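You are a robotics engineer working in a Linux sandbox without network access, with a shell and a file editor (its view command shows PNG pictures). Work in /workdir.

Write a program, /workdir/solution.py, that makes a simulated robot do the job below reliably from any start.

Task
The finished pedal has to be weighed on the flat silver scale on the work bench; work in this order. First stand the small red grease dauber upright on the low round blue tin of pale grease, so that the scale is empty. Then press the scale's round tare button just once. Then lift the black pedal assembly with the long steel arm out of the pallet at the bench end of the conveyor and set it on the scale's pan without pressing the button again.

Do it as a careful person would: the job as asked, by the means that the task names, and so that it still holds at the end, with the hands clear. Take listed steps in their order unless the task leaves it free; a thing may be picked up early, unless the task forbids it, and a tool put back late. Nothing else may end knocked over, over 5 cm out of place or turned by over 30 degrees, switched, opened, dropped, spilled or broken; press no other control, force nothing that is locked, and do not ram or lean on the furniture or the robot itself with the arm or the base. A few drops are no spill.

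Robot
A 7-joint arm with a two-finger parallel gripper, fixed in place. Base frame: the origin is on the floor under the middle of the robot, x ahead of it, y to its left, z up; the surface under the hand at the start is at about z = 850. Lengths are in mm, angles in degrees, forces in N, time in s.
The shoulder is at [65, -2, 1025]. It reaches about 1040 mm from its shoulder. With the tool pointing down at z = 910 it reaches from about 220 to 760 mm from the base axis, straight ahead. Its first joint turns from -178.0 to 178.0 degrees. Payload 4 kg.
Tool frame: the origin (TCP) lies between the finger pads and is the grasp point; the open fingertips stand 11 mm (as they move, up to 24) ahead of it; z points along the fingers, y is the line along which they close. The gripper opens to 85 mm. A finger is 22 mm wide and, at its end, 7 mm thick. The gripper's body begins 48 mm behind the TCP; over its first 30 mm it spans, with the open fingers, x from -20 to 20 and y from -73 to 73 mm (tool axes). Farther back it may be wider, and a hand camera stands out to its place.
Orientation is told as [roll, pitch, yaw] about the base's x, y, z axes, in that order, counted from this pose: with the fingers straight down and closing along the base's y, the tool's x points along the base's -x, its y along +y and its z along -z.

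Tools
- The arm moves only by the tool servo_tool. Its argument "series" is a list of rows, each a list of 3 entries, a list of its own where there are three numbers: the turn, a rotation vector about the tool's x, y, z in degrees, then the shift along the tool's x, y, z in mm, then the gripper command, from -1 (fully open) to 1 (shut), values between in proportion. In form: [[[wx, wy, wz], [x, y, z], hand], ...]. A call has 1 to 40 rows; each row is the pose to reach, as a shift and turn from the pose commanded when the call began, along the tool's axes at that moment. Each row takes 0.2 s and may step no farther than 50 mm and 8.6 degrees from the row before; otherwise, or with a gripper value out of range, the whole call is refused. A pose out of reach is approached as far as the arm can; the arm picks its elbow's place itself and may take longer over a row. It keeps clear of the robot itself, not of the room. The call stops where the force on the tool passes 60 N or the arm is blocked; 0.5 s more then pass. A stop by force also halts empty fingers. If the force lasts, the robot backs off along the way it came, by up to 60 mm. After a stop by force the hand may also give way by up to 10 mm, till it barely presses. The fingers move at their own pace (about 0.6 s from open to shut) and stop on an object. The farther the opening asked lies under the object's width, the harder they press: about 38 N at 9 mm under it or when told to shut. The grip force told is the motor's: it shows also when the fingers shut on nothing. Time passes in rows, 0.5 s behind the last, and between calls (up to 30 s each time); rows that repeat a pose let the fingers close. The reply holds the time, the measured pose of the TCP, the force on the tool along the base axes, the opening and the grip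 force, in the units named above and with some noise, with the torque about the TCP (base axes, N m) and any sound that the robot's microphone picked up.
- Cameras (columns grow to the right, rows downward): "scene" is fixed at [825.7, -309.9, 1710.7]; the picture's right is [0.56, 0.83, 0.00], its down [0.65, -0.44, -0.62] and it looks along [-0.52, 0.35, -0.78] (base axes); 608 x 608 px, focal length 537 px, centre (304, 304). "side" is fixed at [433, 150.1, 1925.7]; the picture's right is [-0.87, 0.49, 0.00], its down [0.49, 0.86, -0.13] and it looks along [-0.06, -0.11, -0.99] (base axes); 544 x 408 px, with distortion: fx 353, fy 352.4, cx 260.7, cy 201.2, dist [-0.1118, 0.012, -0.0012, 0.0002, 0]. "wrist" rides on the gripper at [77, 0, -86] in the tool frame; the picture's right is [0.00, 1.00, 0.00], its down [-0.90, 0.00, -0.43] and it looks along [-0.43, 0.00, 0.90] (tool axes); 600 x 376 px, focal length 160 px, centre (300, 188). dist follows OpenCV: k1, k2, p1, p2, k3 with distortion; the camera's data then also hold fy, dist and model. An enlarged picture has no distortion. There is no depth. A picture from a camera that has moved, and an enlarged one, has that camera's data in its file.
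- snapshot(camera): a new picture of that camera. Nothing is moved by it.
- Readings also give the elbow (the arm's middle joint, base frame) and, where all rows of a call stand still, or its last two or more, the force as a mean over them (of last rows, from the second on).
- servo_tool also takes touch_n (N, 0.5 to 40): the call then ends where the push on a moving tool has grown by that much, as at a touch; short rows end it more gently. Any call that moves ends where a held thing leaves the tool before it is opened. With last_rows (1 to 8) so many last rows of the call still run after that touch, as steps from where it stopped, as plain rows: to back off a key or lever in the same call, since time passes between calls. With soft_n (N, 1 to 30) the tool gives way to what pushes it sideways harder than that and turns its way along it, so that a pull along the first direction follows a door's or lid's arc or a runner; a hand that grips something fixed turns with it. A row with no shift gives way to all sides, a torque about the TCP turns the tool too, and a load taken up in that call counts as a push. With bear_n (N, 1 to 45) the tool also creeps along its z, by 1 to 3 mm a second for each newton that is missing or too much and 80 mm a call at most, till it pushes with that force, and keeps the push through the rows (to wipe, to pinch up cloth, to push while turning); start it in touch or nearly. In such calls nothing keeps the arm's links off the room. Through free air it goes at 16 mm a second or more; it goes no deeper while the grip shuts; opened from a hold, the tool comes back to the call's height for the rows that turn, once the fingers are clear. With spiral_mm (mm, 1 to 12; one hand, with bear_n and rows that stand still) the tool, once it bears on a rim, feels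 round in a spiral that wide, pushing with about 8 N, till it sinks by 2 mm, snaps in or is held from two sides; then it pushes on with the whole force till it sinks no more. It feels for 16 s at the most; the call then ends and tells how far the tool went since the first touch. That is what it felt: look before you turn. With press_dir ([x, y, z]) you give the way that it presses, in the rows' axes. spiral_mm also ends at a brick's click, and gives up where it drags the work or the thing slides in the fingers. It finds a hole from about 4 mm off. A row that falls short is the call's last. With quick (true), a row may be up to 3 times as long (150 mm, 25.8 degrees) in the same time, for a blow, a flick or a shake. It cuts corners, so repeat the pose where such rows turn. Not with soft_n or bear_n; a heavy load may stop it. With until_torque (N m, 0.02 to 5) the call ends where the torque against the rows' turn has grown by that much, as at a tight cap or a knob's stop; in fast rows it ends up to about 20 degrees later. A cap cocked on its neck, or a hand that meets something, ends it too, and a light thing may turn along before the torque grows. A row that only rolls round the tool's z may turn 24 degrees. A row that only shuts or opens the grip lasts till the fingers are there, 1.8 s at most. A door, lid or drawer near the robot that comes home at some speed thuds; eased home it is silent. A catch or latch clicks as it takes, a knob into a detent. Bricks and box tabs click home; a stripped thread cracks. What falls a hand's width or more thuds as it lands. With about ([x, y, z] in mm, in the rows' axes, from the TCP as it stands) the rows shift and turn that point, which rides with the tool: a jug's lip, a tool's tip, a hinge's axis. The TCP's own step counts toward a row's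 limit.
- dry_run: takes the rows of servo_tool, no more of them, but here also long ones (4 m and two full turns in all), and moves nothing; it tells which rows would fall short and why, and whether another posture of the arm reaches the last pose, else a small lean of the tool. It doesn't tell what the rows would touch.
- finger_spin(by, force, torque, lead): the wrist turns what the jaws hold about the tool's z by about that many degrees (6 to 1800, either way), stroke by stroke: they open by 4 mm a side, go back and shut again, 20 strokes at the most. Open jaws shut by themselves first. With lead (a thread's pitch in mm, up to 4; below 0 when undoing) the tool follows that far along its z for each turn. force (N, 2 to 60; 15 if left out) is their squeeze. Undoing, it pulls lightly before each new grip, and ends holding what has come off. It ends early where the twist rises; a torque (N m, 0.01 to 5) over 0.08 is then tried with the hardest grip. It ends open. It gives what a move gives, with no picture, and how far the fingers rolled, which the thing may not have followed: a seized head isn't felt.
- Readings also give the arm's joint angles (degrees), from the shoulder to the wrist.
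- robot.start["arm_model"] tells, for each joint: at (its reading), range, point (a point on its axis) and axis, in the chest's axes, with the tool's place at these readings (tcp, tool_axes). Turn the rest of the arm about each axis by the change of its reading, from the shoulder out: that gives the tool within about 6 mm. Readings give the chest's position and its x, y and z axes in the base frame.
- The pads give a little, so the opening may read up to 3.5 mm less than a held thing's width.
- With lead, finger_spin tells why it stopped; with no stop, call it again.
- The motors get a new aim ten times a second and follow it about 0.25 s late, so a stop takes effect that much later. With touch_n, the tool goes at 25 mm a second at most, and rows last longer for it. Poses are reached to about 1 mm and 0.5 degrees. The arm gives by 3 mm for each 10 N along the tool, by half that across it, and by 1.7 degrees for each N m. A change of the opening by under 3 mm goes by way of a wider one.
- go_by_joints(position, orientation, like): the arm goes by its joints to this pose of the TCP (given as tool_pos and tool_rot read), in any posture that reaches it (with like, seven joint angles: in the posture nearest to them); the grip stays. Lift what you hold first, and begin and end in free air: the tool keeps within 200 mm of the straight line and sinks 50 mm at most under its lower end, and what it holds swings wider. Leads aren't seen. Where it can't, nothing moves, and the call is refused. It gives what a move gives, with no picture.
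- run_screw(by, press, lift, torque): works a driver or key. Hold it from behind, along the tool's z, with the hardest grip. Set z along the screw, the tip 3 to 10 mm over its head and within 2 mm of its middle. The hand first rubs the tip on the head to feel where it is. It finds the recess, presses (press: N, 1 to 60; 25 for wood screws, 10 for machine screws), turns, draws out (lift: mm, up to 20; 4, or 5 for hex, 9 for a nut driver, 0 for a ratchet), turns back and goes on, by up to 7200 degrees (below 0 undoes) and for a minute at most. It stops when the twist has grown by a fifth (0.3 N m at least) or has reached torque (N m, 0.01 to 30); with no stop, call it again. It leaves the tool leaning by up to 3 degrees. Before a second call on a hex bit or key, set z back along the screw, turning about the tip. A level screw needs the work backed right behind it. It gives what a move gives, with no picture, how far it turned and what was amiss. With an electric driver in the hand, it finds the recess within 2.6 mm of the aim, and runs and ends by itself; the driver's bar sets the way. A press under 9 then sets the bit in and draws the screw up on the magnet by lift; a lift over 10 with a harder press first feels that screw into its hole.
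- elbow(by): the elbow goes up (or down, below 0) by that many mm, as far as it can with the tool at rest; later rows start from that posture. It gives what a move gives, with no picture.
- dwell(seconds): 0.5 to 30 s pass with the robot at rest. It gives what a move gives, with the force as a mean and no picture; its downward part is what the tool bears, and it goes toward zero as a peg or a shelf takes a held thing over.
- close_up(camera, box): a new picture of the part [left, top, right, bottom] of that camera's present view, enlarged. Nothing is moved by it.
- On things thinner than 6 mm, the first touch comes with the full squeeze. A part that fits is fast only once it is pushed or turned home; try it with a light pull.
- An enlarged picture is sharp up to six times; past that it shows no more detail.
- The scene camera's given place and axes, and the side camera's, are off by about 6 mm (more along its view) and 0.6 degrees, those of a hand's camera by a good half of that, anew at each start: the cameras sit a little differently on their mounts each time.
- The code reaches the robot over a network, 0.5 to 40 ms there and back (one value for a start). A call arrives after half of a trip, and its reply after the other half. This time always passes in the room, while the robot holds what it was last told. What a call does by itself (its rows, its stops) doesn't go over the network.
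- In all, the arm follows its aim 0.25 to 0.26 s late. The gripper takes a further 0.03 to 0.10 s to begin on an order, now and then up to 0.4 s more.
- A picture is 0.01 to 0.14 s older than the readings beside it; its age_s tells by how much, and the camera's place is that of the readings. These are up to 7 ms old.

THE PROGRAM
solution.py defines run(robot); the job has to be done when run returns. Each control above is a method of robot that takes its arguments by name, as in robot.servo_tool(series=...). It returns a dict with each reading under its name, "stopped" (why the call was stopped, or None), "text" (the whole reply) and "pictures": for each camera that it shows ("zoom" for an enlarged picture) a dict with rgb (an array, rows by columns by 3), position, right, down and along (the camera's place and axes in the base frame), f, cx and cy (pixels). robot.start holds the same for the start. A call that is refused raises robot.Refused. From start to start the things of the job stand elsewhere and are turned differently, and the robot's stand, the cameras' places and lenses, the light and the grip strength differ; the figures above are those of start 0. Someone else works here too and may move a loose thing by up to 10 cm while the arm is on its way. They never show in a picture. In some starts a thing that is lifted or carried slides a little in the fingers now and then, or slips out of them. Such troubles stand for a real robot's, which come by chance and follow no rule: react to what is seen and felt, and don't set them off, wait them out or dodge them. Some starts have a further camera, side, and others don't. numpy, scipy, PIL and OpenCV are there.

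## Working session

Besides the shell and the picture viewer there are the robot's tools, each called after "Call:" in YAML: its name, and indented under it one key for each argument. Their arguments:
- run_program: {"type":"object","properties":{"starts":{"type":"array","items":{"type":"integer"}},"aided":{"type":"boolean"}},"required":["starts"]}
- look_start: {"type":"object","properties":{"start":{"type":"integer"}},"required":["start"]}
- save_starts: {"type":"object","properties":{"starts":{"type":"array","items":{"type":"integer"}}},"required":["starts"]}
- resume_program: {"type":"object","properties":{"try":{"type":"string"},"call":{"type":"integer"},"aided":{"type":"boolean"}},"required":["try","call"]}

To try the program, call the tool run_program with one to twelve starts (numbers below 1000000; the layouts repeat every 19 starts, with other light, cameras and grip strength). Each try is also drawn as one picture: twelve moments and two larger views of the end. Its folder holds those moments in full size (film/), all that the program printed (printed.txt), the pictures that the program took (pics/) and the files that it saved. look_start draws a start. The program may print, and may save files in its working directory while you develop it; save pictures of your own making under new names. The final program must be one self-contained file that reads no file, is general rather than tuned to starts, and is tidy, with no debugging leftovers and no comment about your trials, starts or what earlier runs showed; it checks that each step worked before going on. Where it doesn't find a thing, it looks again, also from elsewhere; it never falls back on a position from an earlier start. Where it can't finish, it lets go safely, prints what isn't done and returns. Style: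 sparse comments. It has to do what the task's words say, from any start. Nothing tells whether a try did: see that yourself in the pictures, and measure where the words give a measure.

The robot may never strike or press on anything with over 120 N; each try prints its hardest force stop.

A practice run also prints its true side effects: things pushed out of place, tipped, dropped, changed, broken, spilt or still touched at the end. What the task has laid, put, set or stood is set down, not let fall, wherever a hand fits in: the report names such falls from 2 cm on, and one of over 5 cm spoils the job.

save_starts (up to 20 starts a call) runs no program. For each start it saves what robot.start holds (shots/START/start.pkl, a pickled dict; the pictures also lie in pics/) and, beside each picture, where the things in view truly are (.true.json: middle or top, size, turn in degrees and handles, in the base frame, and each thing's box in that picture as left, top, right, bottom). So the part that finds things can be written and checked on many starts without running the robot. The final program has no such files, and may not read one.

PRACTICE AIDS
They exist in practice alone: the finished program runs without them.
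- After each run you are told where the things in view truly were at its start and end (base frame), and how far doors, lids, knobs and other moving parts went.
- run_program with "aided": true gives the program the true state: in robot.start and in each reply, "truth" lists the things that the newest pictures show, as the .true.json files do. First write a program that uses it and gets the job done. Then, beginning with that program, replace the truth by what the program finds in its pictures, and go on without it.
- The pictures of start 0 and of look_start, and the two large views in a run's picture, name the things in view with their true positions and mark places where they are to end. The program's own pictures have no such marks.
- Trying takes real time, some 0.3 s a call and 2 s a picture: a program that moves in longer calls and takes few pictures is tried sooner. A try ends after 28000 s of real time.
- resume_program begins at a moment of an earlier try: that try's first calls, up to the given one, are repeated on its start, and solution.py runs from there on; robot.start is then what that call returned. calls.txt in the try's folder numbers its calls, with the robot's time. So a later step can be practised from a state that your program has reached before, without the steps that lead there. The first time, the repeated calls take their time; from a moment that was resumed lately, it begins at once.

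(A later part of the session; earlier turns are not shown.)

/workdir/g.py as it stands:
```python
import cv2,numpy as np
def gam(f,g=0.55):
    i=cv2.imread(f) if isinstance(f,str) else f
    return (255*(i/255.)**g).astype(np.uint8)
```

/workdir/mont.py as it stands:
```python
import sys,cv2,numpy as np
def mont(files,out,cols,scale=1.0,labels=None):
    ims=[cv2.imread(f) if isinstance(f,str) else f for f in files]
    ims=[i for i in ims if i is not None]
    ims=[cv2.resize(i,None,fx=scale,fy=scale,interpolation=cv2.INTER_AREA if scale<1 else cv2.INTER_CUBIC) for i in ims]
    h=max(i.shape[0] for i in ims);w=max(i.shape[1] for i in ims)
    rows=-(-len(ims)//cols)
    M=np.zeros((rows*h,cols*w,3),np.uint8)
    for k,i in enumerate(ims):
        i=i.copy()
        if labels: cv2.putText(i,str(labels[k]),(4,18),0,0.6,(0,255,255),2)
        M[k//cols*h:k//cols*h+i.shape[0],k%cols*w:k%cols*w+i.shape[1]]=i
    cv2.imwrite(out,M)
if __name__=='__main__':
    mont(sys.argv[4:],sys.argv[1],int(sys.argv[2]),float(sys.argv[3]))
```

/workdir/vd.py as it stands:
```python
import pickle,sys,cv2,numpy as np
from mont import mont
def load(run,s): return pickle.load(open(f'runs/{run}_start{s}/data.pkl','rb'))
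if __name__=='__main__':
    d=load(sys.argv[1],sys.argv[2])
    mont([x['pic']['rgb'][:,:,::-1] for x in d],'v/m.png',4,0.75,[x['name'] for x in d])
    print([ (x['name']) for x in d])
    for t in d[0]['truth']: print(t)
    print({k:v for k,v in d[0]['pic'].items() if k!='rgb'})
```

Call:
run_program:
  starts: [19,20,21,22,23,24,25,26,27,28,29,30]
  aided: true

```text
start 19: the program ran to its end; ended at 81 s after 54 calls; force stops 0; side effects: none; picture: runs/013_start19/film.png
truly, at the start (base frame, mm): grease dauber middle [490.0, 379.0, 903.0], turned -51.0 degrees; grease tin middle [291.0, 404.0, 862.0], turned 108.0 degrees; parts scale tare button middle [395.0, 433.0, 869.0], slid to -0.0 (shut 0.0, open 2.0); pedal assembly middle [575.0, -198.0, 955.0], turned 180.0 degrees; parts scale pan top [450.0, 329.0, 868.0], turned 180.0 degrees; parts scale middle [450.0, 347.0, 859.0], turned 180.0 degrees; black block middle [507.0, -3.0, 918.0], turned 180.0 degrees; pedal arm middle [522.0, -66.0, 992.0], turned to -0.0 degrees (shut 0.0, open 13.0); fixture pallet middle [585.0, -100.0, 921.0], turned -180.0 degrees
truly, at the end (base frame, mm): grease dauber middle [292.0, 404.0, 909.0], turned -39.0 degrees; grease tin middle [291.0, 404.0, 862.0], turned 108.0 degrees; parts scale tare button middle [395.0, 433.0, 869.0], slid to -0.0 (shut 0.0, open 2.0); pedal assembly middle [452.0, 307.0, 926.0], turned -180.0 degrees; parts scale pan top [450.0, 329.0, 868.0], turned 180.0 degrees; pedal arm middle [398.0, 438.0, 963.0], turned to -0.0 degrees (shut 0.0, open 13.0); parts scale middle [450.0, 347.0, 859.0], turned 180.0 degrees; black block middle [507.0, -3.0, 918.0], turned -180.0 degrees; cap screw middle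 [115.0, 441.0, 859.0], turned -12.0 degrees; parts bin middle [80.0, 440.0, 885.0], turned -180.0 degrees; cap screw middle [92.0, 479.0, 859.0], turned -70.0 degrees; cap screw middle [97.0, 503.0, 859.0], turned -82.0 degrees; cap screw middle [81.0, 464.0, 859.0], turned 112.0 degrees; cap screw middle [69.0, 421.0, 859.0], turned 98.0 degrees
truly, parts that move: parts scale tare button slides from 0 (shut) to 2 (open) mm: -0 at the start, -0 to 1.6 on the way, -0 at the end; pedal arm turns from 0 (shut) to 13 (open) degrees: -0 at the start, -0 to -0 on the way, -0 at the end; line direction switch turns from -40 (shut) to 40 (open) degrees: -40 at the start, -40 to -40 on the way, -40 at the end
done [  2. -22.  58.]

start 20: the program ran to its end; ended at 84 s after 53 calls; force stops 0; side effects: none; picture: runs/013_start20/film.png
truly, at the start (base frame, mm): grease dauber middle [439.0, 442.0, 903.0], turned 171.0 degrees; grease tin middle [183.0, 316.0, 862.0], turned 9.0 degrees; parts scale tare button middle [345.0, 546.0, 869.0], slid to -0.0 (shut 0.0, open 2.0); pedal assembly middle [525.0, -198.0, 955.0], turned 180.0 degrees; parts scale pan top [400.0, 442.0, 868.0], turned -180.0 degrees; pedal arm middle [472.0, -66.0, 992.0], turned to -0.0 degrees (shut 0.0, open 13.0); black block middle [457.0, -3.0, 918.0], turned 180.0 degrees; parts scale middle [400.0, 460.0, 859.0], turned -180.0 degrees; fixture pallet middle [535.0, -100.0, 921.0], turned -180.0 degrees
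truly, at the end (base frame, mm): grease dauber middle [184.0, 316.0, 909.0], turned -170.0 degrees; grease tin middle [183.0, 316.0, 862.0], turned 9.0 degrees; parts scale tare button middle [345.0, 546.0, 869.0], slid to -0.0 (shut 0.0, open 2.0); pedal assembly middle [399.0, 423.0, 926.0], turned 180.0 degrees; parts scale pan top [400.0, 442.0, 868.0], turned -180.0 degrees; pedal arm middle [347.0, 555.0, 963.0], turned to -0.0 degrees (shut 0.0, open 13.0); parts scale middle [400.0, 460.0, 859.0], turned -180.0 degrees; cap screw middle [47.0, 503.0, 859.0], turned -82.0 degrees; cap screw middle [42.0, 479.0, 859.0], turned -70.0 degrees; parts bin middle [30.0, 440.0, 885.0], turned -180.0 degrees; cap screw middle [31.0, 464.0, 859.0], turned 112.0 degrees; pivot bush middle [66.0, 628.0, 864.0], turned 139.0 degrees; cap screw middle [19.0, 421.0, 859.0], turned 98.0 degrees; parts bin middle [30.0, 640.0, 885.0], turned 180.0 degrees; cap screw middle [-4.0, 483.0, 859.0], turned 4.0 degrees
truly, parts that move: parts scale tare button slides from 0 (shut) to 2 (open) mm: -0 at the start, -0 to 1.5 on the way, -0 at the end; pedal arm turns from 0 (shut) to 13 (open) degrees: -0 at the start, -0 to -0 on the way, -0 at the end; line direction switch turns from -40 (shut) to 40 (open) degrees: -40 at the start, -40 to -40 on the way, -40 at the end
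done [ -1. -19.  58.]

start 21: the program ran to its end; ended at 67 s after 45 calls; force stops 0; side effects: pedal was dropped, not set down; pedal assembly was let fall 12 cm into its place; picture: runs/013_start21/film.png
truly, at the start (base frame, mm): grease dauber middle [430.0, 470.0, 903.0], turned 155.0 degrees; grease tin middle [175.0, 419.0, 862.0], turned 109.0 degrees; parts scale tare button middle [345.0, 638.0, 869.0], slid to -0.0 (shut 0.0, open 2.0); pedal assembly middle [525.0, -98.0, 955.0], turned 180.0 degrees; parts scale pan top [400.0, 534.0, 868.0], turned -180.0 degrees; parts bin middle [30.0, 540.0, 885.0], turned -180.0 degrees; cap screw middle [19.0, 521.0, 859.0], turned 98.0 degrees; line direction switch middle [-125.0, 550.0, 947.0], turned to -40.0 degrees (shut -40.0, open 40.0); cap screw middle [65.0, 541.0, 859.0], turned -12.0 degrees; cap screw middle [31.0, 564.0, 859.0], turned 112.0 degrees; cap screw middle [42.0, 579.0, 859.0], turned -70.0 degrees; cap screw middle [47.0, 603.0, 859.0], turned -82.0 degrees; cap screw middle [-4.0, 583.0, 859.0], turned 4.0 degrees; far belt button middle [-125.0, 635.0, 943.0], slid to -0.0 (shut 0.0, open 4.0); ram switch middle [-220.0, 550.0, 947.0], turned to -40.0 degrees (shut -40.0, open 40.0)
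truly, at the end (base frame, mm): grease dauber middle [176.0, 420.0, 909.0], turned 178.0 degrees; grease tin middle [175.0, 419.0, 862.0], turned 109.0 degrees; parts scale tare button middle [345.0, 638.0, 869.0], slid to -0.0 (shut 0.0, open 2.0); pedal assembly middle [531.0, -111.0, 975.0], turned 178.0 degrees; parts scale pan top [400.0, 534.0, 868.0], turned 180.0 degrees; pedal arm middle [486.0, 27.0, 1003.0], turned to -0.0 degrees (shut 0.0, open 13.0); black block middle [457.0, 97.0, 918.0], turned 180.0 degrees; fixture pallet middle [535.0, 0.0, 921.0], turned 180.0 degrees
truly, parts that move: parts scale tare button slides from 0 (shut) to 2 (open) mm: -0 at the start, -0 to 1.3 on the way, -0 at the end; line direction switch turns from -40 (shut) to 40 (open) degrees: -40 at the start, -40 to -40 on the way, -40 at the end; far belt button slides from 0 (shut) to 4 (open) mm: -0 at the start, -0 to -0 on the way, -0 at the end; ram switch turns from -40 (shut) to 40 (open) degrees: -40 at the start, -40 to -40 on the way, -40 at the end; pedal arm turns from 0 (shut) to 13 (open) degrees: -0 at the start, -0 to -0 on the way, -0 at the end; line start button slides from 0 (shut) to 4 (open) mm: -0 at the start, -0 to -0 on the way, -0 at the end
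LOST pedal carry 65.6 [ 494.1   73.6 1129.4]
[176. 420. 909.] [ 531. -111.  975.]

start 22: the program ran to its end; ended at 80 s after 50 calls; force stops 0; side effects: none; picture: runs/013_start22/film.png
truly, at the start (base frame, mm): grease dauber middle [411.0, 421.0, 903.0], turned -84.0 degrees; grease tin middle [291.0, 532.0, 862.0], turned 126.0 degrees; parts scale tare button middle [395.0, 482.0, 869.0], slid to -0.0 (shut 0.0, open 2.0); pedal assembly middle [575.0, -148.0, 955.0], turned 180.0 degrees; parts scale pan top [450.0, 378.0, 868.0], turned 180.0 degrees; pedal arm middle [522.0, -16.0, 992.0], turned to -0.0 degrees (shut 0.0, open 13.0); black block middle [507.0, 47.0, 918.0], turned 180.0 degrees; fixture pallet middle [585.0, -50.0, 921.0], turned 180.0 degrees; parts scale middle [450.0, 396.0, 859.0], turned 180.0 degrees
truly, at the end (base frame, mm): grease dauber middle [290.0, 531.0, 909.0], turned -68.0 degrees; grease tin middle [291.0, 532.0, 862.0], turned 126.0 degrees; parts scale tare button middle [395.0, 482.0, 869.0], slid to -0.0 (shut 0.0, open 2.0); pedal assembly middle [452.0, 358.0, 926.0], turned -180.0 degrees; parts scale pan top [450.0, 378.0, 868.0], turned 180.0 degrees; pedal arm middle [399.0, 489.0, 963.0], turned to -0.0 degrees (shut 0.0, open 13.0); parts scale middle [450.0, 396.0, 859.0], turned 180.0 degrees; black block middle [507.0, 47.0, 918.0], turned 180.0 degrees; parts bin middle [80.0, 490.0, 885.0], turned 180.0 degrees; cap screw middle [93.0, 529.0, 859.0], turned -70.0 degrees; cap screw middle [98.0, 553.0, 859.0], turned -82.0 degrees; cap screw middle [82.0, 514.0, 859.0], turned 112.0 degrees; cap screw middle [69.0, 471.0, 859.0], turned 98.0 degrees
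truly, parts that move: parts scale tare button slides from 0 (shut) to 2 (open) mm: -0 at the start, -0 to 1.6 on the way, -0 at the end; pedal arm turns from 0 (shut) to 13 (open) degrees: -0 at the start, -0 to -0 on the way, -0 at the end; line direction switch turns from -40 (shut) to 40 (open) degrees: -40 at the start, -40 to -40 on the way, -40 at the end
done [  2. -20.  58.]

start 23: the program ran to its end; ended at 86 s after 58 calls; force stops 0; side effects: pedal arm is still touched; picture: runs/013_start23/film.png
truly, at the start (base frame, mm): grease dauber middle [401.0, 510.0, 903.0], turned -19.0 degrees; grease tin middle [199.0, 532.0, 862.0], turned 86.0 degrees; parts scale tare button middle [313.0, 566.0, 869.0], slid to -0.0 (shut 0.0, open 2.0); pedal assembly middle [525.0, -98.0, 955.0], turned 180.0 degrees; parts scale pan top [368.0, 462.0, 868.0], turned -180.0 degrees; parts bin middle [30.0, 540.0, 885.0], turned -180.0 degrees; cap screw middle [19.0, 521.0, 859.0], turned 98.0 degrees; cap screw middle [65.0, 541.0, 859.0], turned -12.0 degrees; cap screw middle [31.0, 564.0, 859.0], turned 112.0 degrees; line direction switch middle [-125.0, 550.0, 947.0], turned to -40.0 degrees (shut -40.0, open 40.0); cap screw middle [42.0, 579.0, 859.0], turned -70.0 degrees; cap screw middle [-4.0, 583.0, 859.0], turned 4.0 degrees; cap screw middle [47.0, 603.0, 859.0], turned -82.0 degrees; far belt button middle [-125.0, 635.0, 943.0], slid to -0.0 (shut 0.0, open 4.0); ram switch middle [-220.0, 550.0, 947.0], turned to -40.0 degrees (shut -40.0, open 40.0); parts scale middle [368.0, 480.0, 859.0], turned -180.0 degrees
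truly, at the end (base frame, mm): grease dauber middle [198.0, 530.0, 909.0], turned 1.0 degrees; grease tin middle [199.0, 532.0, 862.0], turned 86.0 degrees; parts scale tare button middle [313.0, 566.0, 869.0], slid to -0.0 (shut 0.0, open 2.0); pedal assembly middle [526.0, -98.0, 958.0], turned 180.0 degrees; parts scale pan top [368.0, 462.0, 868.0], turned 180.0 degrees; pedal arm middle [474.0, 33.0, 998.0], turned to -0.0 degrees (shut 0.0, open 13.0); fixture pallet middle [535.0, 0.0, 921.0], turned 180.0 degrees; black block middle [457.0, 97.0, 918.0], turned 180.0 degrees
truly, parts that move: parts scale tare button slides from 0 (shut) to 2 (open) mm: -0 at the start, -0 to 1.2 on the way, -0 at the end; line direction switch turns from -40 (shut) to 40 (open) degrees: -40 at the start, -40 to -40 on the way, -40 at the end; far belt button slides from 0 (shut) to 4 (open) mm: -0 at the start, -0 to -0 on the way, -0 at the end; ram switch turns from -40 (shut) to 40 (open) degrees: -40 at the start, -40 to -40 on the way, -40 at the end; pedal arm turns from 0 (shut) to 13 (open) degrees: -0 at the start, -0 to -0 on the way, -0 at the end; line start button slides from 0 (shut) to 4 (open) mm: -0 at the start, -0 to -0 on the way, -0 at the end
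JAM

start 24: the program ran to its end; ended at 85 s after 51 calls; force stops 0; side effects: none; picture: runs/013_start24/film.png
truly, at the start (base frame, mm): grease dauber middle [449.0, 460.0, 903.0], turned 21.0 degrees; grease tin middle [321.0, 285.0, 862.0], turned 141.0 degrees; parts scale tare button middle [445.0, 593.0, 869.0], slid to -0.0 (shut 0.0, open 2.0); pedal assembly middle [625.0, -198.0, 955.0], turned 180.0 degrees; parts scale pan top [500.0, 489.0, 868.0], turned 180.0 degrees; parts bin middle [130.0, 440.0, 885.0], turned 180.0 degrees; cap screw middle [165.0, 441.0, 859.0], turned -12.0 degrees; cap screw middle [119.0, 421.0, 859.0], turned 98.0 degrees; cap screw middle [132.0, 464.0, 859.0], turned 112.0 degrees; cap screw middle [143.0, 479.0, 859.0], turned -70.0 degrees; cap screw middle [148.0, 503.0, 859.0], turned -82.0 degrees; line direction switch middle [-25.0, 450.0, 947.0], turned to -40.0 degrees (shut -40.0, open 40.0); cap screw middle [96.0, 483.0, 859.0], turned 4.0 degrees; far belt button middle [-25.0, 535.0, 943.0], slid to -0.0 (shut 0.0, open 4.0); parts scale middle [500.0, 507.0, 859.0], turned 180.0 degrees; ram switch middle [-120.0, 450.0, 947.0], turned to -40.0 degrees (shut -40.0, open 40.0)
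truly, at the end (base frame, mm): grease dauber middle [321.0, 286.0, 909.0], turned 19.0 degrees; grease tin middle [321.0, 285.0, 862.0], turned 141.0 degrees; parts scale tare button middle [445.0, 593.0, 869.0], slid to -0.0 (shut 0.0, open 2.0); pedal assembly middle [502.0, 470.0, 926.0], turned -180.0 degrees; parts scale pan top [500.0, 489.0, 868.0], turned 180.0 degrees; pedal arm middle [449.0, 602.0, 963.0], turned to -0.0 degrees (shut 0.0, open 13.0); parts scale middle [500.0, 507.0, 859.0], turned 180.0 degrees; parts bin middle [130.0, 440.0, 885.0], turned 180.0 degrees; cap screw middle [132.0, 464.0, 859.0], turned 112.0 degrees; parts bin middle [130.0, 640.0, 885.0], turned 180.0 degrees; pivot bush middle [158.0, 698.0, 863.0], turned 180.0 degrees; cap screw middle [119.0, 421.0, 859.0], turned 98.0 degrees; pivot bush middle [142.0, 672.0, 863.0], turned -140.0 degrees; cap screw middle [96.0, 483.0, 859.0], turned 4.0 degrees; pivot bush middle [111.0, 626.0, 864.0], turned -56.0 degrees
truly, parts that move: parts scale tare button slides from 0 (shut) to 2 (open) mm: -0 at the start, -0 to 1.4 on the way, -0 at the end; line direction switch turns from -40 (shut) to 40 (open) degrees: -40 at the start, -40 to -40 on the way, -40 at the end; far belt button slides from 0 (shut) to 4 (open) mm: -0 at the start, -0 to -0 on the way, -0 at the end; ram switch turns from -40 (shut) to 40 (open) degrees: -40 at the start, -40 to -40 on the way, -40 at the end; pedal arm turns from 0 (shut) to 13 (open) degrees: -0 at the start, -0 to -0 on the way, -0 at the end
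done [  2. -19.  58.]

start 25: the program ran to its end; ended at 66 s after 45 calls; force stops 0; side effects: none; picture: runs/013_start25/film.png
truly, at the start (base frame, mm): grease dauber middle [560.0, 490.0, 903.0], turned -26.0 degrees; grease tin middle [321.0, 481.0, 862.0], turned -88.0 degrees; parts scale tare button middle [520.0, 516.0, 869.0], slid to -0.0 (shut 0.0, open 2.0); pedal assembly middle [575.0, -148.0, 955.0], turned 180.0 degrees; parts scale pan top [575.0, 412.0, 868.0], turned 180.0 degrees; pedal arm middle [522.0, -16.0, 992.0], turned to -0.0 degrees (shut 0.0, open 13.0); black block middle [507.0, 47.0, 918.0], turned 180.0 degrees; fixture pallet middle [585.0, -50.0, 921.0], turned 180.0 degrees
truly, at the end (base frame, mm): grease dauber middle [322.0, 482.0, 909.0], turned -10.0 degrees; grease tin middle [321.0, 481.0, 862.0], turned -88.0 degrees; parts scale tare button middle [520.0, 516.0, 869.0], slid to -0.0 (shut 0.0, open 2.0); pedal assembly middle [545.0, -212.0, 955.0], turned 158.0 degrees; parts scale pan top [575.0, 412.0, 868.0], turned 180.0 degrees; pedal arm middle [546.0, -70.0, 992.0], turned to -0.0 degrees (shut 0.0, open 13.0); black block middle [507.0, 47.0, 918.0], turned 180.0 degrees; fixture pallet middle [585.0, -50.0, 921.0], turned 180.0 degrees
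truly, parts that move: parts scale tare button slides from 0 (shut) to 2 (open) mm: -0 at the start, -0 to 1.3 on the way, -0 at the end; pedal arm turns from 0 (shut) to 13 (open) degrees: -0 at the start, -0 to -0 on the way, -0 at the end
LOST pedal carry 64.7 [ 568.7   28.3 1144.9]
[322. 482. 909.] [ 545. -212.  955.]

start 26: the program ran to its end; ended at 92 s after 54 calls; force stops 0; side effects: none; picture: runs/013_start26/film.png
truly, at the start (base frame, mm): grease dauber middle [414.0, 588.0, 903.0], turned 113.0 degrees; grease tin middle [201.0, 360.0, 862.0], turned -91.0 degrees; parts scale tare button middle [395.0, 626.0, 869.0], slid to -0.0 (shut 0.0, open 2.0); pedal assembly middle [575.0, -148.0, 955.0], turned 180.0 degrees; parts scale pan top [450.0, 522.0, 868.0], turned 180.0 degrees; parts bin middle [80.0, 490.0, 885.0], turned 180.0 degrees; cap screw middle [115.0, 491.0, 859.0], turned -12.0 degrees; cap screw middle [69.0, 471.0, 859.0], turned 98.0 degrees; cap screw middle [82.0, 514.0, 859.0], turned 112.0 degrees; cap screw middle [93.0, 529.0, 859.0], turned -70.0 degrees; cap screw middle [98.0, 553.0, 859.0], turned -82.0 degrees; line direction switch middle [-75.0, 500.0, 947.0], turned to -40.0 degrees (shut -40.0, open 40.0); cap screw middle [46.0, 533.0, 859.0], turned 4.0 degrees; far belt button middle [-75.0, 585.0, 943.0], slid to -0.0 (shut 0.0, open 4.0); parts scale middle [450.0, 540.0, 859.0], turned 180.0 degrees
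truly, at the end (base frame, mm): grease dauber middle [200.0, 358.0, 909.0], turned 123.0 degrees; grease tin middle [201.0, 360.0, 862.0], turned -91.0 degrees; parts scale tare button middle [395.0, 626.0, 869.0], slid to -0.0 (shut 0.0, open 2.0); pedal assembly middle [447.0, 497.0, 926.0], turned 180.0 degrees; parts scale pan top [450.0, 522.0, 868.0], turned 180.0 degrees; pedal arm middle [394.0, 630.0, 963.0], turned to -0.0 degrees (shut 0.0, open 13.0); parts scale middle [450.0, 540.0, 859.0], turned 180.0 degrees; cap screw middle [115.0, 491.0, 859.0], turned -12.0 degrees; cap screw middle [98.0, 553.0, 859.0], turned -82.0 degrees; cap screw middle [93.0, 529.0, 859.0], turned -70.0 degrees; parts bin middle [80.0, 490.0, 885.0], turned 180.0 degrees; cap screw middle [82.0, 514.0, 859.0], turned 112.0 degrees; cap screw middle [69.0, 471.0, 859.0], turned 98.0 degrees; parts bin middle [80.0, 690.0, 885.0], turned 180.0 degrees; pivot bush middle [108.0, 748.0, 863.0], turned 180.0 degrees; pivot bush middle [92.0, 722.0, 863.0], turned -140.0 degrees
truly, parts that move: parts scale tare button slides from 0 (shut) to 2 (open) mm: -0 at the start, -0 to 1.4 on the way, -0 at the end; line direction switch turns from -40 (shut) to 40 (open) degrees: -40 at the start, -40 to -40 on the way, -40 at the end; far belt button slides from 0 (shut) to 4 (open) mm: -0 at the start, -0 to -0 on the way, -0 at the end; pedal arm turns from 0 (shut) to 13 (open) degrees: -0 at the start, -0 to -0 on the way, -0 at the end
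done [ -3. -25.  58.]

start 27: the program ran to its end; ended at 81 s after 53 calls; force stops 0; side effects: none; picture: runs/013_start27/film.png
truly, at the start (base frame, mm): grease dauber middle [408.0, 311.0, 903.0], turned 150.0 degrees; grease tin middle [231.0, 446.0, 862.0], turned -19.0 degrees; parts scale tare button middle [395.0, 456.0, 869.0], slid to -0.0 (shut 0.0, open 2.0); pedal assembly middle [575.0, -148.0, 955.0], turned 180.0 degrees; parts scale pan top [450.0, 352.0, 868.0], turned 180.0 degrees; pedal arm middle [522.0, -16.0, 992.0], turned to -0.0 degrees (shut 0.0, open 13.0); black block middle [507.0, 47.0, 918.0], turned 180.0 degrees; parts scale middle [450.0, 370.0, 859.0], turned 180.0 degrees
truly, at the end (base frame, mm): grease dauber middle [231.0, 446.0, 909.0], turned 177.0 degrees; grease tin middle [231.0, 446.0, 862.0], turned -19.0 degrees; parts scale tare button middle [395.0, 456.0, 869.0], slid to -0.0 (shut 0.0, open 2.0); pedal assembly middle [449.0, 335.0, 926.0], turned 180.0 degrees; parts scale pan top [450.0, 352.0, 868.0], turned 180.0 degrees; pedal arm middle [397.0, 467.0, 963.0], turned to -0.0 degrees (shut 0.0, open 13.0); parts scale middle [450.0, 370.0, 859.0], turned 180.0 degrees; black block middle [507.0, 47.0, 918.0], turned 180.0 degrees; cap screw middle [115.0, 491.0, 859.0], turned -12.0 degrees; parts bin middle [80.0, 490.0, 885.0], turned 180.0 degrees; cap screw middle [93.0, 529.0, 859.0], turned -70.0 degrees; cap screw middle [98.0, 553.0, 859.0], turned -82.0 degrees; cap screw middle [69.0, 471.0, 859.0], turned 98.0 degrees; cap screw middle [82.0, 514.0, 859.0], turned 112.0 degrees
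truly, parts that move: parts scale tare button slides from 0 (shut) to 2 (open) mm: -0 at the start, -0 to 1.5 on the way, -0 at the end; pedal arm turns from 0 (shut) to 13 (open) degrees: -0 at the start, -0 to -0 on the way, -0 at the end
done [ -1. -17.  58.]

start 28: the program ran to its end; ended at 87 s after 53 calls; force stops 0; side effects: none; picture: runs/013_start28/film.png
truly, at the start (base frame, mm): grease dauber middle [443.0, 435.0, 903.0], turned 17.0 degrees; grease tin middle [235.0, 675.0, 862.0], turned -144.0 degrees; parts scale tare button middle [395.0, 577.0, 869.0], slid to -0.0 (shut 0.0, open 2.0); pedal assembly middle [575.0, -148.0, 955.0], turned 180.0 degrees; parts scale pan top [450.0, 473.0, 868.0], turned 180.0 degrees; line direction switch middle [-75.0, 500.0, 947.0], turned to -40.0 degrees (shut -40.0, open 40.0); parts bin middle [80.0, 490.0, 885.0], turned 180.0 degrees; cap screw middle [69.0, 471.0, 859.0], turned 98.0 degrees; cap screw middle [115.0, 491.0, 859.0], turned -12.0 degrees; cap screw middle [82.0, 514.0, 859.0], turned 112.0 degrees; cap screw middle [93.0, 529.0, 859.0], turned -70.0 degrees; cap screw middle [46.0, 533.0, 859.0], turned 4.0 degrees; far belt button middle [-75.0, 585.0, 943.0], slid to -0.0 (shut 0.0, open 4.0); cap screw middle [98.0, 553.0, 859.0], turned -82.0 degrees; ram switch middle [-170.0, 500.0, 947.0], turned to -40.0 degrees (shut -40.0, open 40.0); near belt button middle [-170.0, 585.0, 943.0], slid to -0.0 (shut 0.0, open 4.0)
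truly, at the end (base frame, mm): grease dauber middle [234.0, 675.0, 909.0], turned 44.0 degrees; grease tin middle [235.0, 675.0, 862.0], turned -144.0 degrees; parts scale tare button middle [395.0, 577.0, 869.0], slid to -0.0 (shut 0.0, open 2.0); pedal assembly middle [449.0, 452.0, 926.0], turned 180.0 degrees; parts scale pan top [450.0, 473.0, 868.0], turned 180.0 degrees; pedal arm middle [397.0, 584.0, 963.0], turned to -0.0 degrees (shut 0.0, open 13.0); parts scale middle [450.0, 491.0, 859.0], turned 180.0 degrees; cap screw middle [115.0, 491.0, 859.0], turned -12.0 degrees; cap screw middle [98.0, 553.0, 859.0], turned -82.0 degrees; cap screw middle [93.0, 529.0, 859.0], turned -70.0 degrees; parts bin middle [80.0, 490.0, 885.0], turned 180.0 degrees; cap screw middle [82.0, 514.0, 859.0], turned 112.0 degrees; pivot bush middle [116.0, 678.0, 864.0], turned 139.0 degrees; cap screw middle [69.0, 471.0, 859.0], turned 98.0 degrees; cap screw middle [46.0, 533.0, 859.0], turned 4.0 degrees; parts bin middle [80.0, 690.0, 885.0], turned 180.0 degrees
truly, parts that move: parts scale tare button slides from 0 (shut) to 2 (open) mm: -0 at the start, -0 to 1.4 on the way, -0 at the end; line direction switch turns from -40 (shut) to 40 (open) degrees: -40 at the start, -40 to -40 on the way, -40 at the end; far belt button slides from 0 (shut) to 4 (open) mm: -0 at the start, -0 to -0 on the way, -0 at the end; ram switch turns from -40 (shut) to 40 (open) degrees: -40 at the start, -40 to -40 on the way, -40 at the end; near belt button slides from 0 (shut) to 4 (open) mm: -0 at the start, -0 to -0 on the way, -0 at the end; pedal arm turns from 0 (shut) to 13 (open) degrees: -0 at the start, -0 to -0 on the way, -0 at the end
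done [ -1. -21.  58.]

start 29: the program ran to its end; ended at 74 s after 47 calls; force stops 0; side effects: pedal arm is still touched; picture: runs/013_start29/film.png
truly, at the start (base frame, mm): grease dauber middle [573.0, 475.0, 903.0], turned -116.0 degrees; grease tin middle [223.0, 485.0, 862.0], turned 101.0 degrees; parts scale tare button middle [563.0, 516.0, 869.0], slid to -0.0 (shut 0.0, open 2.0); pedal assembly middle [575.0, -148.0, 955.0], turned 180.0 degrees; parts scale pan top [618.0, 412.0, 868.0], turned 180.0 degrees; cap screw middle [115.0, 491.0, 859.0], turned -12.0 degrees; parts bin middle [80.0, 490.0, 885.0], turned 180.0 degrees; cap screw middle [69.0, 471.0, 859.0], turned 98.0 degrees; cap screw middle [93.0, 529.0, 859.0], turned -70.0 degrees; cap screw middle [82.0, 514.0, 859.0], turned 112.0 degrees; cap screw middle [98.0, 553.0, 859.0], turned -82.0 degrees; cap screw middle [46.0, 533.0, 859.0], turned 4.0 degrees; line direction switch middle [-75.0, 500.0, 947.0], turned to -40.0 degrees (shut -40.0, open 40.0); pivot bush middle [116.0, 678.0, 864.0], turned 139.0 degrees; parts bin middle [80.0, 690.0, 885.0], turned 180.0 degrees; far belt button middle [-75.0, 585.0, 943.0], slid to -0.0 (shut 0.0, open 4.0)
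truly, at the end (base frame, mm): grease dauber middle [223.0, 485.0, 909.0], turned -88.0 degrees; grease tin middle [223.0, 485.0, 862.0], turned 101.0 degrees; parts scale tare button middle [563.0, 516.0, 869.0], slid to -0.0 (shut 0.0, open 2.0); pedal assembly middle [620.0, 337.0, 927.0], turned 179.0 degrees; parts scale pan top [618.0, 412.0, 868.0], turned 180.0 degrees; pedal arm middle [569.0, 470.0, 964.0], turned to -0.0 degrees (shut 0.0, open 13.0); parts scale middle [618.0, 430.0, 859.0], turned 180.0 degrees; black block middle [507.0, 47.0, 918.0], turned 180.0 degrees
truly, parts that move: parts scale tare button slides from 0 (shut) to 2 (open) mm: -0 at the start, -0 to 1.3 on the way, -0 at the end; line direction switch turns from -40 (shut) to 40 (open) degrees: -40 at the start, -40 to -40 on the way, -40 at the end; far belt button slides from 0 (shut) to 4 (open) mm: -0 at the start, -0 to -0 on the way, -0 at the end; pedal arm turns from 0 (shut) to 13 (open) degrees: -0 at the start, -0 to -0 on the way, -0 at the end
LOST pedal carry 72.0 [ 616.9  388.7 1010.7]
[223. 485. 909.] [620. 337. 927.]

start 30: the program ran to its end; ended at 81 s after 53 calls; force stops 0; side effects: none; picture: runs/013_start30/film.png
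truly, at the start (base frame, mm): grease dauber middle [540.0, 428.0, 903.0], turned -152.0 degrees; grease tin middle [290.0, 371.0, 862.0], turned -168.0 degrees; parts scale tare button middle [499.0, 566.0, 869.0], slid to -0.0 (shut 0.0, open 2.0); pedal assembly middle [575.0, -98.0, 955.0], turned 180.0 degrees; parts scale pan top [554.0, 462.0, 868.0], turned 180.0 degrees; parts bin middle [80.0, 540.0, 885.0], turned -180.0 degrees; cap screw middle [69.0, 521.0, 859.0], turned 98.0 degrees; cap screw middle [115.0, 541.0, 859.0], turned -12.0 degrees; line direction switch middle [-75.0, 550.0, 947.0], turned to -40.0 degrees (shut -40.0, open 40.0); cap screw middle [81.0, 564.0, 859.0], turned 112.0 degrees; cap screw middle [92.0, 579.0, 859.0], turned -70.0 degrees; cap screw middle [97.0, 603.0, 859.0], turned -82.0 degrees; cap screw middle [46.0, 583.0, 859.0], turned 4.0 degrees; far belt button middle [-75.0, 635.0, 943.0], slid to -0.0 (shut 0.0, open 4.0); ram switch middle [-170.0, 550.0, 947.0], turned to -40.0 degrees (shut -40.0, open 40.0)
truly, at the end (base frame, mm): grease dauber middle [292.0, 372.0, 909.0], turned -135.0 degrees; grease tin middle [290.0, 371.0, 862.0], turned -168.0 degrees; parts scale tare button middle [499.0, 566.0, 869.0], slid to -0.0 (shut 0.0, open 2.0); pedal assembly middle [556.0, 411.0, 926.0], turned -180.0 degrees; parts scale pan top [554.0, 462.0, 868.0], turned 180.0 degrees; pedal arm middle [502.0, 543.0, 963.0], turned to -0.0 degrees (shut 0.0, open 13.0); parts scale middle [554.0, 480.0, 859.0], turned 180.0 degrees; black block middle [507.0, 97.0, 918.0], turned -180.0 degrees
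truly, parts that move: parts scale tare button slides from 0 (shut) to 2 (open) mm: -0 at the start, -0 to 1.4 on the way, -0 at the end; line direction switch turns from -40 (shut) to 40 (open) degrees: -40 at the start, -40 to -40 on the way, -40 at the end; far belt button slides from 0 (shut) to 4 (open) mm: -0 at the start, -0 to -0 on the way, -0 at the end; ram switch turns from -40 (shut) to 40 (open) degrees: -40 at the start, -40 to -40 on the way, -40 at the end; pedal arm turns from 0 (shut) to 13 (open) degrees: -0 at the start, -0 to -0 on the way, -0 at the end
done [  2. -51.  58.]
```

```bash
cd /workdir && for s in 21 25 29 30; do echo "=== $s"; grep -n moved runs/013_start$s/log.txt | grep -v "dauber_held\|tin_held\|placed" | cut -c1-140; sed -n '/^down .*\[ *[56][0-9][0-9]\.[0-9 ] *-/,$p' runs/013_start$s/log.txt | grep -v moved| cut -c1-175; done
```

```text
=== 21
35:   moved pedal assembly [525. -98. 955.] [ 527.  -95. 1066.] 3 179.0 at pedal_high
37:   moved pedal assembly [ 527.  -95. 1066.] [ 531. -111.  975.] 11 178.0 at lost
down 42.3 [518.7 -45.5 998.5] [-2.4  0.  -0.5] [-0.02  0.02 -0.05] 17.6 0.0 ['stopped in row 13: the force on the tool changed by as much as was asked; t']
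shut 44.0 [518.2 -45.7 998.6] [-5.39 -0.28 -0.33] [-0.04  0.15  0.02] 12.0 25.7 []
null 46.1 [518.2 -45.7 998.6] [-0.01 -0.41 -0.5 ] [0.   0.07 0.05] 12.0 25.4 []
null 47.4 [518.3 -45.7 998.6] [-4.2  -0.92 -2.78] [-0.06  0.08 -0.07] 12.0 25.7 []
null 48.8 [518.2 -45.7 998.6] [-0.7  -1.13 -3.32] [0.02 0.13 0.02] 12.0 26.1 []
take 50.7 [ 518.3  -45.3 1002.6] [ -0.04  -1.21 -14.  ] [-0.12 -0.2  -0.01] 12.0 25.8 []
rise 52.6 [ 519.2  -45.1 1005.6] [ -1.54  -1.04 -14.5 ] [-0.12 -0.04  0.03] 12.0 25.6 []
rise 54.6 [ 519.5  -46.1 1008.3] [ -1.78   1.52 -14.02] [ 0.07 -0.04  0.01] 12.0 24.6 []
rise 56.5 [ 519.9  -46.  1009.7] [ -2.99   0.33 -15.32] [0.01 0.1  0.01] 12.0 26.1 []
rise 58.5 [ 520.7  -45.  1014.8] [ -0.44  -0.93 -14.16] [-0.09 -0.08 -0.02] 12.0 26.0 []
rise 60.4 [ 521.   -45.3 1021.6] [ 0.97  1.12 -5.15] [ 0.24  0.   -0.07] 12.0 25.8 []
lift 63.8 [ 519.7  -45.6 1122.7] [ -0.05   0.1  -14.33] [-0.02 -0.17 -0.02] 12.0 25.7 []
carry 65.6 [ 494.1   73.6 1129.4] [ 0.7  3.9 -0.6] [-0.33  0.07 -0.01] 0.1 20.9 ['stopped in row 7: the held thing left the tool; the commanded pose is now t']
=== 25
35:   moved pedal assembly [ 575. -148.  955.] [ 578. -158. 1097.] 18 -179.0 at pedal_high
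37:   moved pedal assembly [ 578. -158. 1097.] [ 545. -212.  955.] 0 158.0 at lost
down 40.9 [ 568.7 -100.1 1014.3] [-0.6  0.2 -0.6] [-0.01 -0.04  0.03] 18.0 0.0 ['stopped in row 8: the force on the tool changed by as much as was asked; th']
shut 42.6 [ 568.2 -100.5 1014.5] [-3.54  0.58  0.88] [0.02 0.15 0.06] 11.7 20.4 []
null 44.0 [ 568.2 -100.5 1014.5] [ 0.08  0.11 -0.08] [-0.01  0.09  0.02] 11.7 21.5 []
take 45.9 [ 567.8 -100.4 1015.8] [ -0.56  -0.73 -14.8 ] [-0.15 -0.09  0.07] 11.7 20.8 []
rise 47.9 [ 568.6  -99.8 1018.3] [ -1.22  -0.61 -14.93] [-0.18 -0.05  0.05] 11.7 20.9 []
rise 49.8 [ 569.4  -99.7 1021. ] [ -1.81  -0.06 -14.63] [-0.13  0.02  0.06] 11.7 20.7 []
rise 51.8 [ 568.6 -100.2 1023.5] [ -0.91   0.78 -14.88] [ 0.04 -0.11  0.04] 11.7 20.6 []
rise 53.7 [ 567.5 -100.6 1026.7] [ -0.58   1.13 -14.89] [ 0.04 -0.06  0.04] 11.7 21.1 []
rise 55.6 [ 568.1 -100.4 1030.4] [ -0.49  -0.03 -13.92] [-0.11 -0.09  0.03] 11.7 20.0 []
rise 57.6 [ 568.4 -100.2 1032.9] [ -0.18  -0.16 -14.48] [-0.08 -0.1  -0.01] 11.7 20.7 []
rise 59.5 [ 569.   -99.9 1036.7] [ -0.5   -0.07 -13.67] [-0.07 -0.12 -0.01] 12.4 20.8 []
lift 62.9 [ 566.9 -101.9 1143.7] [ -0.09   0.06 -14.45] [ 0.04 -0.1  -0.05] 12.8 21.0 []
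carry 64.7 [ 568.7   28.3 1144.9] [ 0.8  1.9 -0.9] [-0.27  0.05  0.03] 0.0 16.9 ['stopped in row 7: the held thing left the tool; the commanded pose is now t']
=== 29
37:   moved pedal assembly [ 575. -148.  955.] [ 579. -149. 1080.] 0 180.0 at pedal_high
39:   moved pedal assembly [ 579. -149. 1080.] [620. 337. 927.] 1 179.0 at lost
down 42.0 [ 568.7  -98.6 1005.2] [-2.1  0.3 -0.8] [ 0.04  0.01 -0.01] 18.2 0.0 ['stopped in row 10: the force on the tool changed by as much as was asked; t']
shut 43.7 [ 568.3  -98.9 1005.4] [-3.94  0.69  0.68] [0.   0.01 0.04] 11.9 27.6 []
null 45.0 [ 568.3  -98.9 1005.4] [-4.09  0.93  0.52] [-0.06  0.02  0.09] 11.9 28.0 []
null 46.3 [ 568.3  -98.9 1005.4] [-0.35  0.15  0.21] [-0.02 -0.02 -0.06] 11.9 28.1 []
null 47.6 [ 568.3  -98.9 1005.4] [-0.11 -0.14  0.25] [ 0.14  0.04 -0.12] 11.9 28.3 []
take 49.5 [ 568.8  -98.5 1006.8] [ -0.55  -0.4  -14.53] [-0.12 -0.14  0.04] 11.9 27.6 []
rise 51.5 [ 569.5  -98.2 1010.7] [ -1.66  -0.91 -14.34] [-0.13 -0.02  0.02] 11.9 27.5 []
rise 53.4 [ 570.1  -98.7 1012.5] [ -3.06  -0.03 -15.11] [-0.02  0.08  0.  ] 11.9 27.7 []
rise 55.3 [ 569.   -98.8 1016.5] [ -0.94   0.67 -14.45] [ 0.03 -0.09 -0.02] 11.9 27.6 []
rise 57.2 [ 570.   -98.3 1019.3] [ -0.91  -0.09 -14.31] [-0.15 -0.09 -0.09] 11.9 27.4 []
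rise 59.1 [ 570.9  -98.3 1022.2] [ -0.98   0.16 -13.96] [-0.03 -0.11 -0.08] 11.9 28.0 []
rise 61.0 [ 571.7  -98.4 1025.2] [  0.14  -0.1  -14.36] [-0.06 -0.17  0.04] 11.9 27.3 []
rise 63.7 [ 572.8  -99.2 1033.3] [ -0.18  -0.03 -14.31] [-0.13 -0.14  0.02] 11.9 27.6 []
lift 66.2 [ 572.6  -99.9 1130.8] [  0.09  -0.16 -14.01] [-0.04 -0.14  0.  ] 11.9 28.0 []
carry 72.0 [ 616.9  388.7 1010.7] [  0.12   0.32 -14.2 ] [-0.02 -0.21 -0.04] 11.9 28.0 ['stopped in row 23: the arm was blocked; the commanded pose is now the measu']
=== 30
36:   moved pedal assembly [575. -98. 955.] [ 578.  -99. 1080.] 3 179.0 at pedal_high
38:   moved pedal assembly [ 578.  -99. 1080.] [ 556.  377. 1052.] 18 -180.0 at pedal_over
40:   moved pedal assembly [ 556.  377. 1052.] [554. 440. 952.] 16 180.0 at pedal_over
47:   moved pedal assembly [554. 440. 952.] [556. 411. 926.] 0 -180.0 at end
down 39.9 [ 569.4  -51.3 1015.4] [-1.7  0.3  0.7] [ 0.02 -0.02  0.  ] 17.6 0.0 ['stopped in row 8: the force on the tool changed by as much as was asked; th']
shut 41.6 [ 568.1  -52.2 1015.7] [-3.03  0.62  0.79] [-0.03  0.05  0.01] 11.9 26.9 []
null 43.0 [ 568.1  -52.2 1015.7] [-3.05  0.31  2.24] [-0.04 -0.03 -0.04] 11.9 26.4 []
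null 44.3 [ 568.   -52.1 1015.7] [-0.82  0.4   2.07] [0.05 0.13 0.  ] 11.9 26.8 []
null 45.6 [ 568.   -52.1 1015.7] [-0.48  0.36  2.99] [ 0.04  0.15 -0.05] 11.9 26.8 []
take 47.5 [ 568.5  -52.  1015.7] [-2.25 -1.71 -8.84] [-0.02 -0.06  0.11] 11.9 27.0 []
rise 49.4 [ 569.1  -51.6 1017.3] [ -2.21  -0.96 -15.13] [-0.19  0.05  0.08] 11.9 26.4 []
rise 51.3 [ 568.7  -51.8 1021.6] [ -2.05   0.56 -14.53] [-0.03 -0.01  0.03] 11.9 26.8 []
rise 53.3 [ 568.7  -52.6 1022.4] [ -1.77   1.29 -15.27] [ 0.09 -0.02  0.04] 11.9 26.7 []
rise 55.2 [ 568.9  -52.8 1026.6] [ -1.22   1.49 -13.73] [ 0.01 -0.02 -0.04] 11.9 26.6 []
rise 57.1 [ 569.1  -51.4 1030.9] [ -0.56  -0.8  -14.05] [-0.2  -0.13  0.05] 11.9 27.1 []
rise 59.0 [ 570.4  -52.1 1038.2] [  0.04   0.3  -14.61] [-0.13 -0.21  0.02] 11.9 26.0 []
lift 62.3 [ 570.4  -52.8 1141. ] [  0.07  -0.15 -14.3 ] [-0.11 -0.16  0.01] 12.7 26.8 []
carry 68.2 [ 547.1  432.6 1099.2] [  0.05   0.34 -14.36] [ 0.06 -0.13  0.  ] 12.7 27.0 []
carry 70.4 [ 548.7  495.3 1001.1] [ -0.26   0.1  -12.86] [ 0.15 -0.03 -0.04] 11.9 26.9 []
lower 71.9 [ 548.2  491.9 1000.3] [ 2.94 -2.62 -2.52] [ 0.05 -0.06 -0.01] 11.9 26.8 []
touch 73.6 [ 547.4  493.3 1000. ] [ 0.5 -0.8 -9.4] [ 0.03 -0.03  0.05] 11.9 26.4 ['stopped in row 6: the force on the tool changed by as much as was asked; th']
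rest 75.0 [546.8 493.4 999.8] [  0.87  -1.35 -10.11] [ 0.01 -0.07  0.01] 11.9 27.0 []
open 77.5 [546.5 493.6 997.7] [ 0.21 -0.07 -0.92] [-0.02  0.   -0.01] 17.4 0.0 []
up 79.8 [ 547.   475.2 1064.5] [ 0.   0.5 -0.1] [ 0.01  0.03 -0.01] 17.4 0.0 []
open 81.1 [ 547.   475.2 1064.4] [ 0.17  0.24 -0.17] [-0.01  0.   -0.02] 85.1 0.0 []
```

```bash
cd /workdir && for s in 23; do echo "=== $s"; tail -33 runs/013_start$s/log.txt | grep -v moved| cut -c1-135 | head -22; done; for s in 19 20 22 24 26 27 28; do echo == $s $(grep -c rise runs/013_start$s/log.txt) $(grep -c ease runs/013_start$s/log.txt) $(grep "^take" runs/013_start$s/log.txt | awk '{print $(NF-1)}'); grep moved runs/013_start$s/log.txt | grep -v "tin_held\|placed\|pedal_high\|pedal_over\|at end"; done
```

```text
=== 23
over 35.0 [ 518.   -83.4 1111.2] [-0.6  0.5  0.9] [0.02 0.01 0.01] 70.4 0.0 []
over 36.3 [ 518.8  -62.1 1056.3] [ 0.49 -0.2  -1.02] [0.04 0.02 0.01] 50.6 0.1 []
over 37.5 [ 517.9  -56.4 1034.5] [ 0.24 -0.13 -0.08] [ 0.01 -0.01  0.01] 18.4 0.0 []
down 40.7 [517.5 -44.  989.3] [-4.45 -0.8   0.96] [ 0.04  0.02 -0.01] 18.0 0.2 ['stopped in row 14: the force on the tool changed by as
shut 42.5 [517.8 -44.1 989.4] [-0.33  0.19  0.18] [-0.09 -0.09  0.19] 12.0 40.5 []
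null 43.8 [517.9 -44.1 989.4] [-4.98  1.65  0.75] [-0.05 -0.14  0.04] 12.0 40.3 []
take 45.7 [518.7 -44.  990. ] [ -4.5    1.11 -11.35] [-0.11 -0.24  0.33] 12.0 41.1 []
rise 47.7 [519.9 -43.8 991.7] [ -2.6  -1.7 -17.3] [ 0.   -0.04  0.31] 12.0 40.9 []
ease 49.0 [520.  -43.7 991.6] [ -4.36  -1.46 -13.63] [-0.02  0.03  0.3 ] 12.0 40.7 []
rise 50.9 [520.2 -44.6 992.9] [ -2.98  -1.68 -18.69] [ 0.12 -0.19  0.26] 12.0 40.6 []
ease 52.3 [520.4 -44.5 992.8] [ -5.3   -1.47 -15.04] [ 0.05 -0.1   0.32] 12.0 41.0 []
rise 54.2 [520.4 -44.5 992.9] [ -4.38  -2.35 -20.19] [ 0.09 -0.19  0.3 ] 12.0 40.7 []
ease 55.5 [520.3 -44.6 993. ] [ -3.14  -1.13 -16.93] [ 0.04 -0.12  0.27] 12.0 40.4 []
ease 56.9 [520.4 -44.5 992.9] [ -6.59  -0.08 -12.99] [-0.01 -0.08  0.25] 12.0 40.7 []
rise 58.8 [520.3 -44.7 993.1] [ -3.44  -1.28 -19.81] [ 0.14 -0.15  0.31] 12.0 40.6 []
ease 60.1 [520.3 -44.7 993.2] [ -4.05  -0.7  -16.84] [ 0.1  -0.07  0.28] 12.0 40.8 []
ease 61.4 [520.4 -44.6 993.1] [ -5.78  -1.24 -12.8 ] [0.   0.02 0.32] 12.0 40.4 []
rise 63.4 [520.4 -44.7 993.2] [ -5.2    0.5  -18.43] [ 0.01 -0.21  0.27] 12.0 40.6 []
ease 64.7 [520.2 -44.8 993.2] [ -2.61  -0.12 -14.73] [ 0.04 -0.16  0.26] 12.0 41.1 []
rise 66.6 [520.4 -44.7 993.3] [ -5.35  -1.56 -19.73] [ 0.04 -0.22  0.34] 12.0 41.0 []
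ease 68.0 [520.4 -44.8 993.3] [ -4.13  -1.09 -16.45] [ 0.07 -0.17  0.28] 12.0 41.2 []
rise 69.9 [520.4 -44.7 993.5] [ -6.36  -0.65 -19.75] [ 0.04 -0.23  0.3 ] 12.0 41.1 []
== 19 6 3 33.8
   moved grease dauber [490. 379. 903.] [431. 394. 903.] 0 -52.0 at dauber_near
== 20 6 2 25.7
== 22 6 2 36.0
== 24 7 2 30.3
== 26 7 2 33.0
== 27 6 2 25.9
== 28 7 2 22.8
```

```bash
cd /workdir && for s in 21 23 25; do echo == $s; sed -n '19,29p' runs/013_start$s/calls.txt | cut -c1-110; done; python3 - <<'E'
import pickle,numpy as np
from vd import load
from mont import mont
from g import gam
ims=[];lab=[]
for s in (19,21,25,27):
    for x in load('013',s):
        if x['name'] in('pedal_far','pedal_near','pedal_high'): ims.append(gam(x['pic']['rgb'][:,:,::-1].copy(),0.7));lab.append(f"{s} {x['name']}")
mont(ims,'v/m.png',3,1,lab)
E
```

```text
== 21
19 23.9 s servo_tool
20 24.9 s servo_tool
21 28.6 s servo_tool
22 30.5 s servo_tool
23 32.3 s servo_tool
24 36.5 s servo_tool
25 36.6 s snapshot
26 37.9 s servo_tool
27 38.0 s close_up
28 39.1 s servo_tool
29 42.3 s servo_tool
== 23
19 22.8 s servo_tool
20 23.7 s servo_tool
21 27.4 s servo_tool
22 29.1 s servo_tool
23 30.8 s servo_tool
24 35.0 s servo_tool
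25 35.0 s snapshot
26 36.3 s servo_tool
27 36.3 s close_up
28 37.5 s servo_tool
29 40.7 s servo_tool
== 25
19 24.1 s servo_tool
20 25.0 s servo_tool
21 28.8 s servo_tool
22 30.7 s servo_tool
23 32.5 s servo_tool
24 36.2 s servo_tool
25 36.2 s snapshot
26 37.6 s servo_tool
27 37.6 s close_up
28 38.8 s servo_tool
29 40.9 s servo_tool
```

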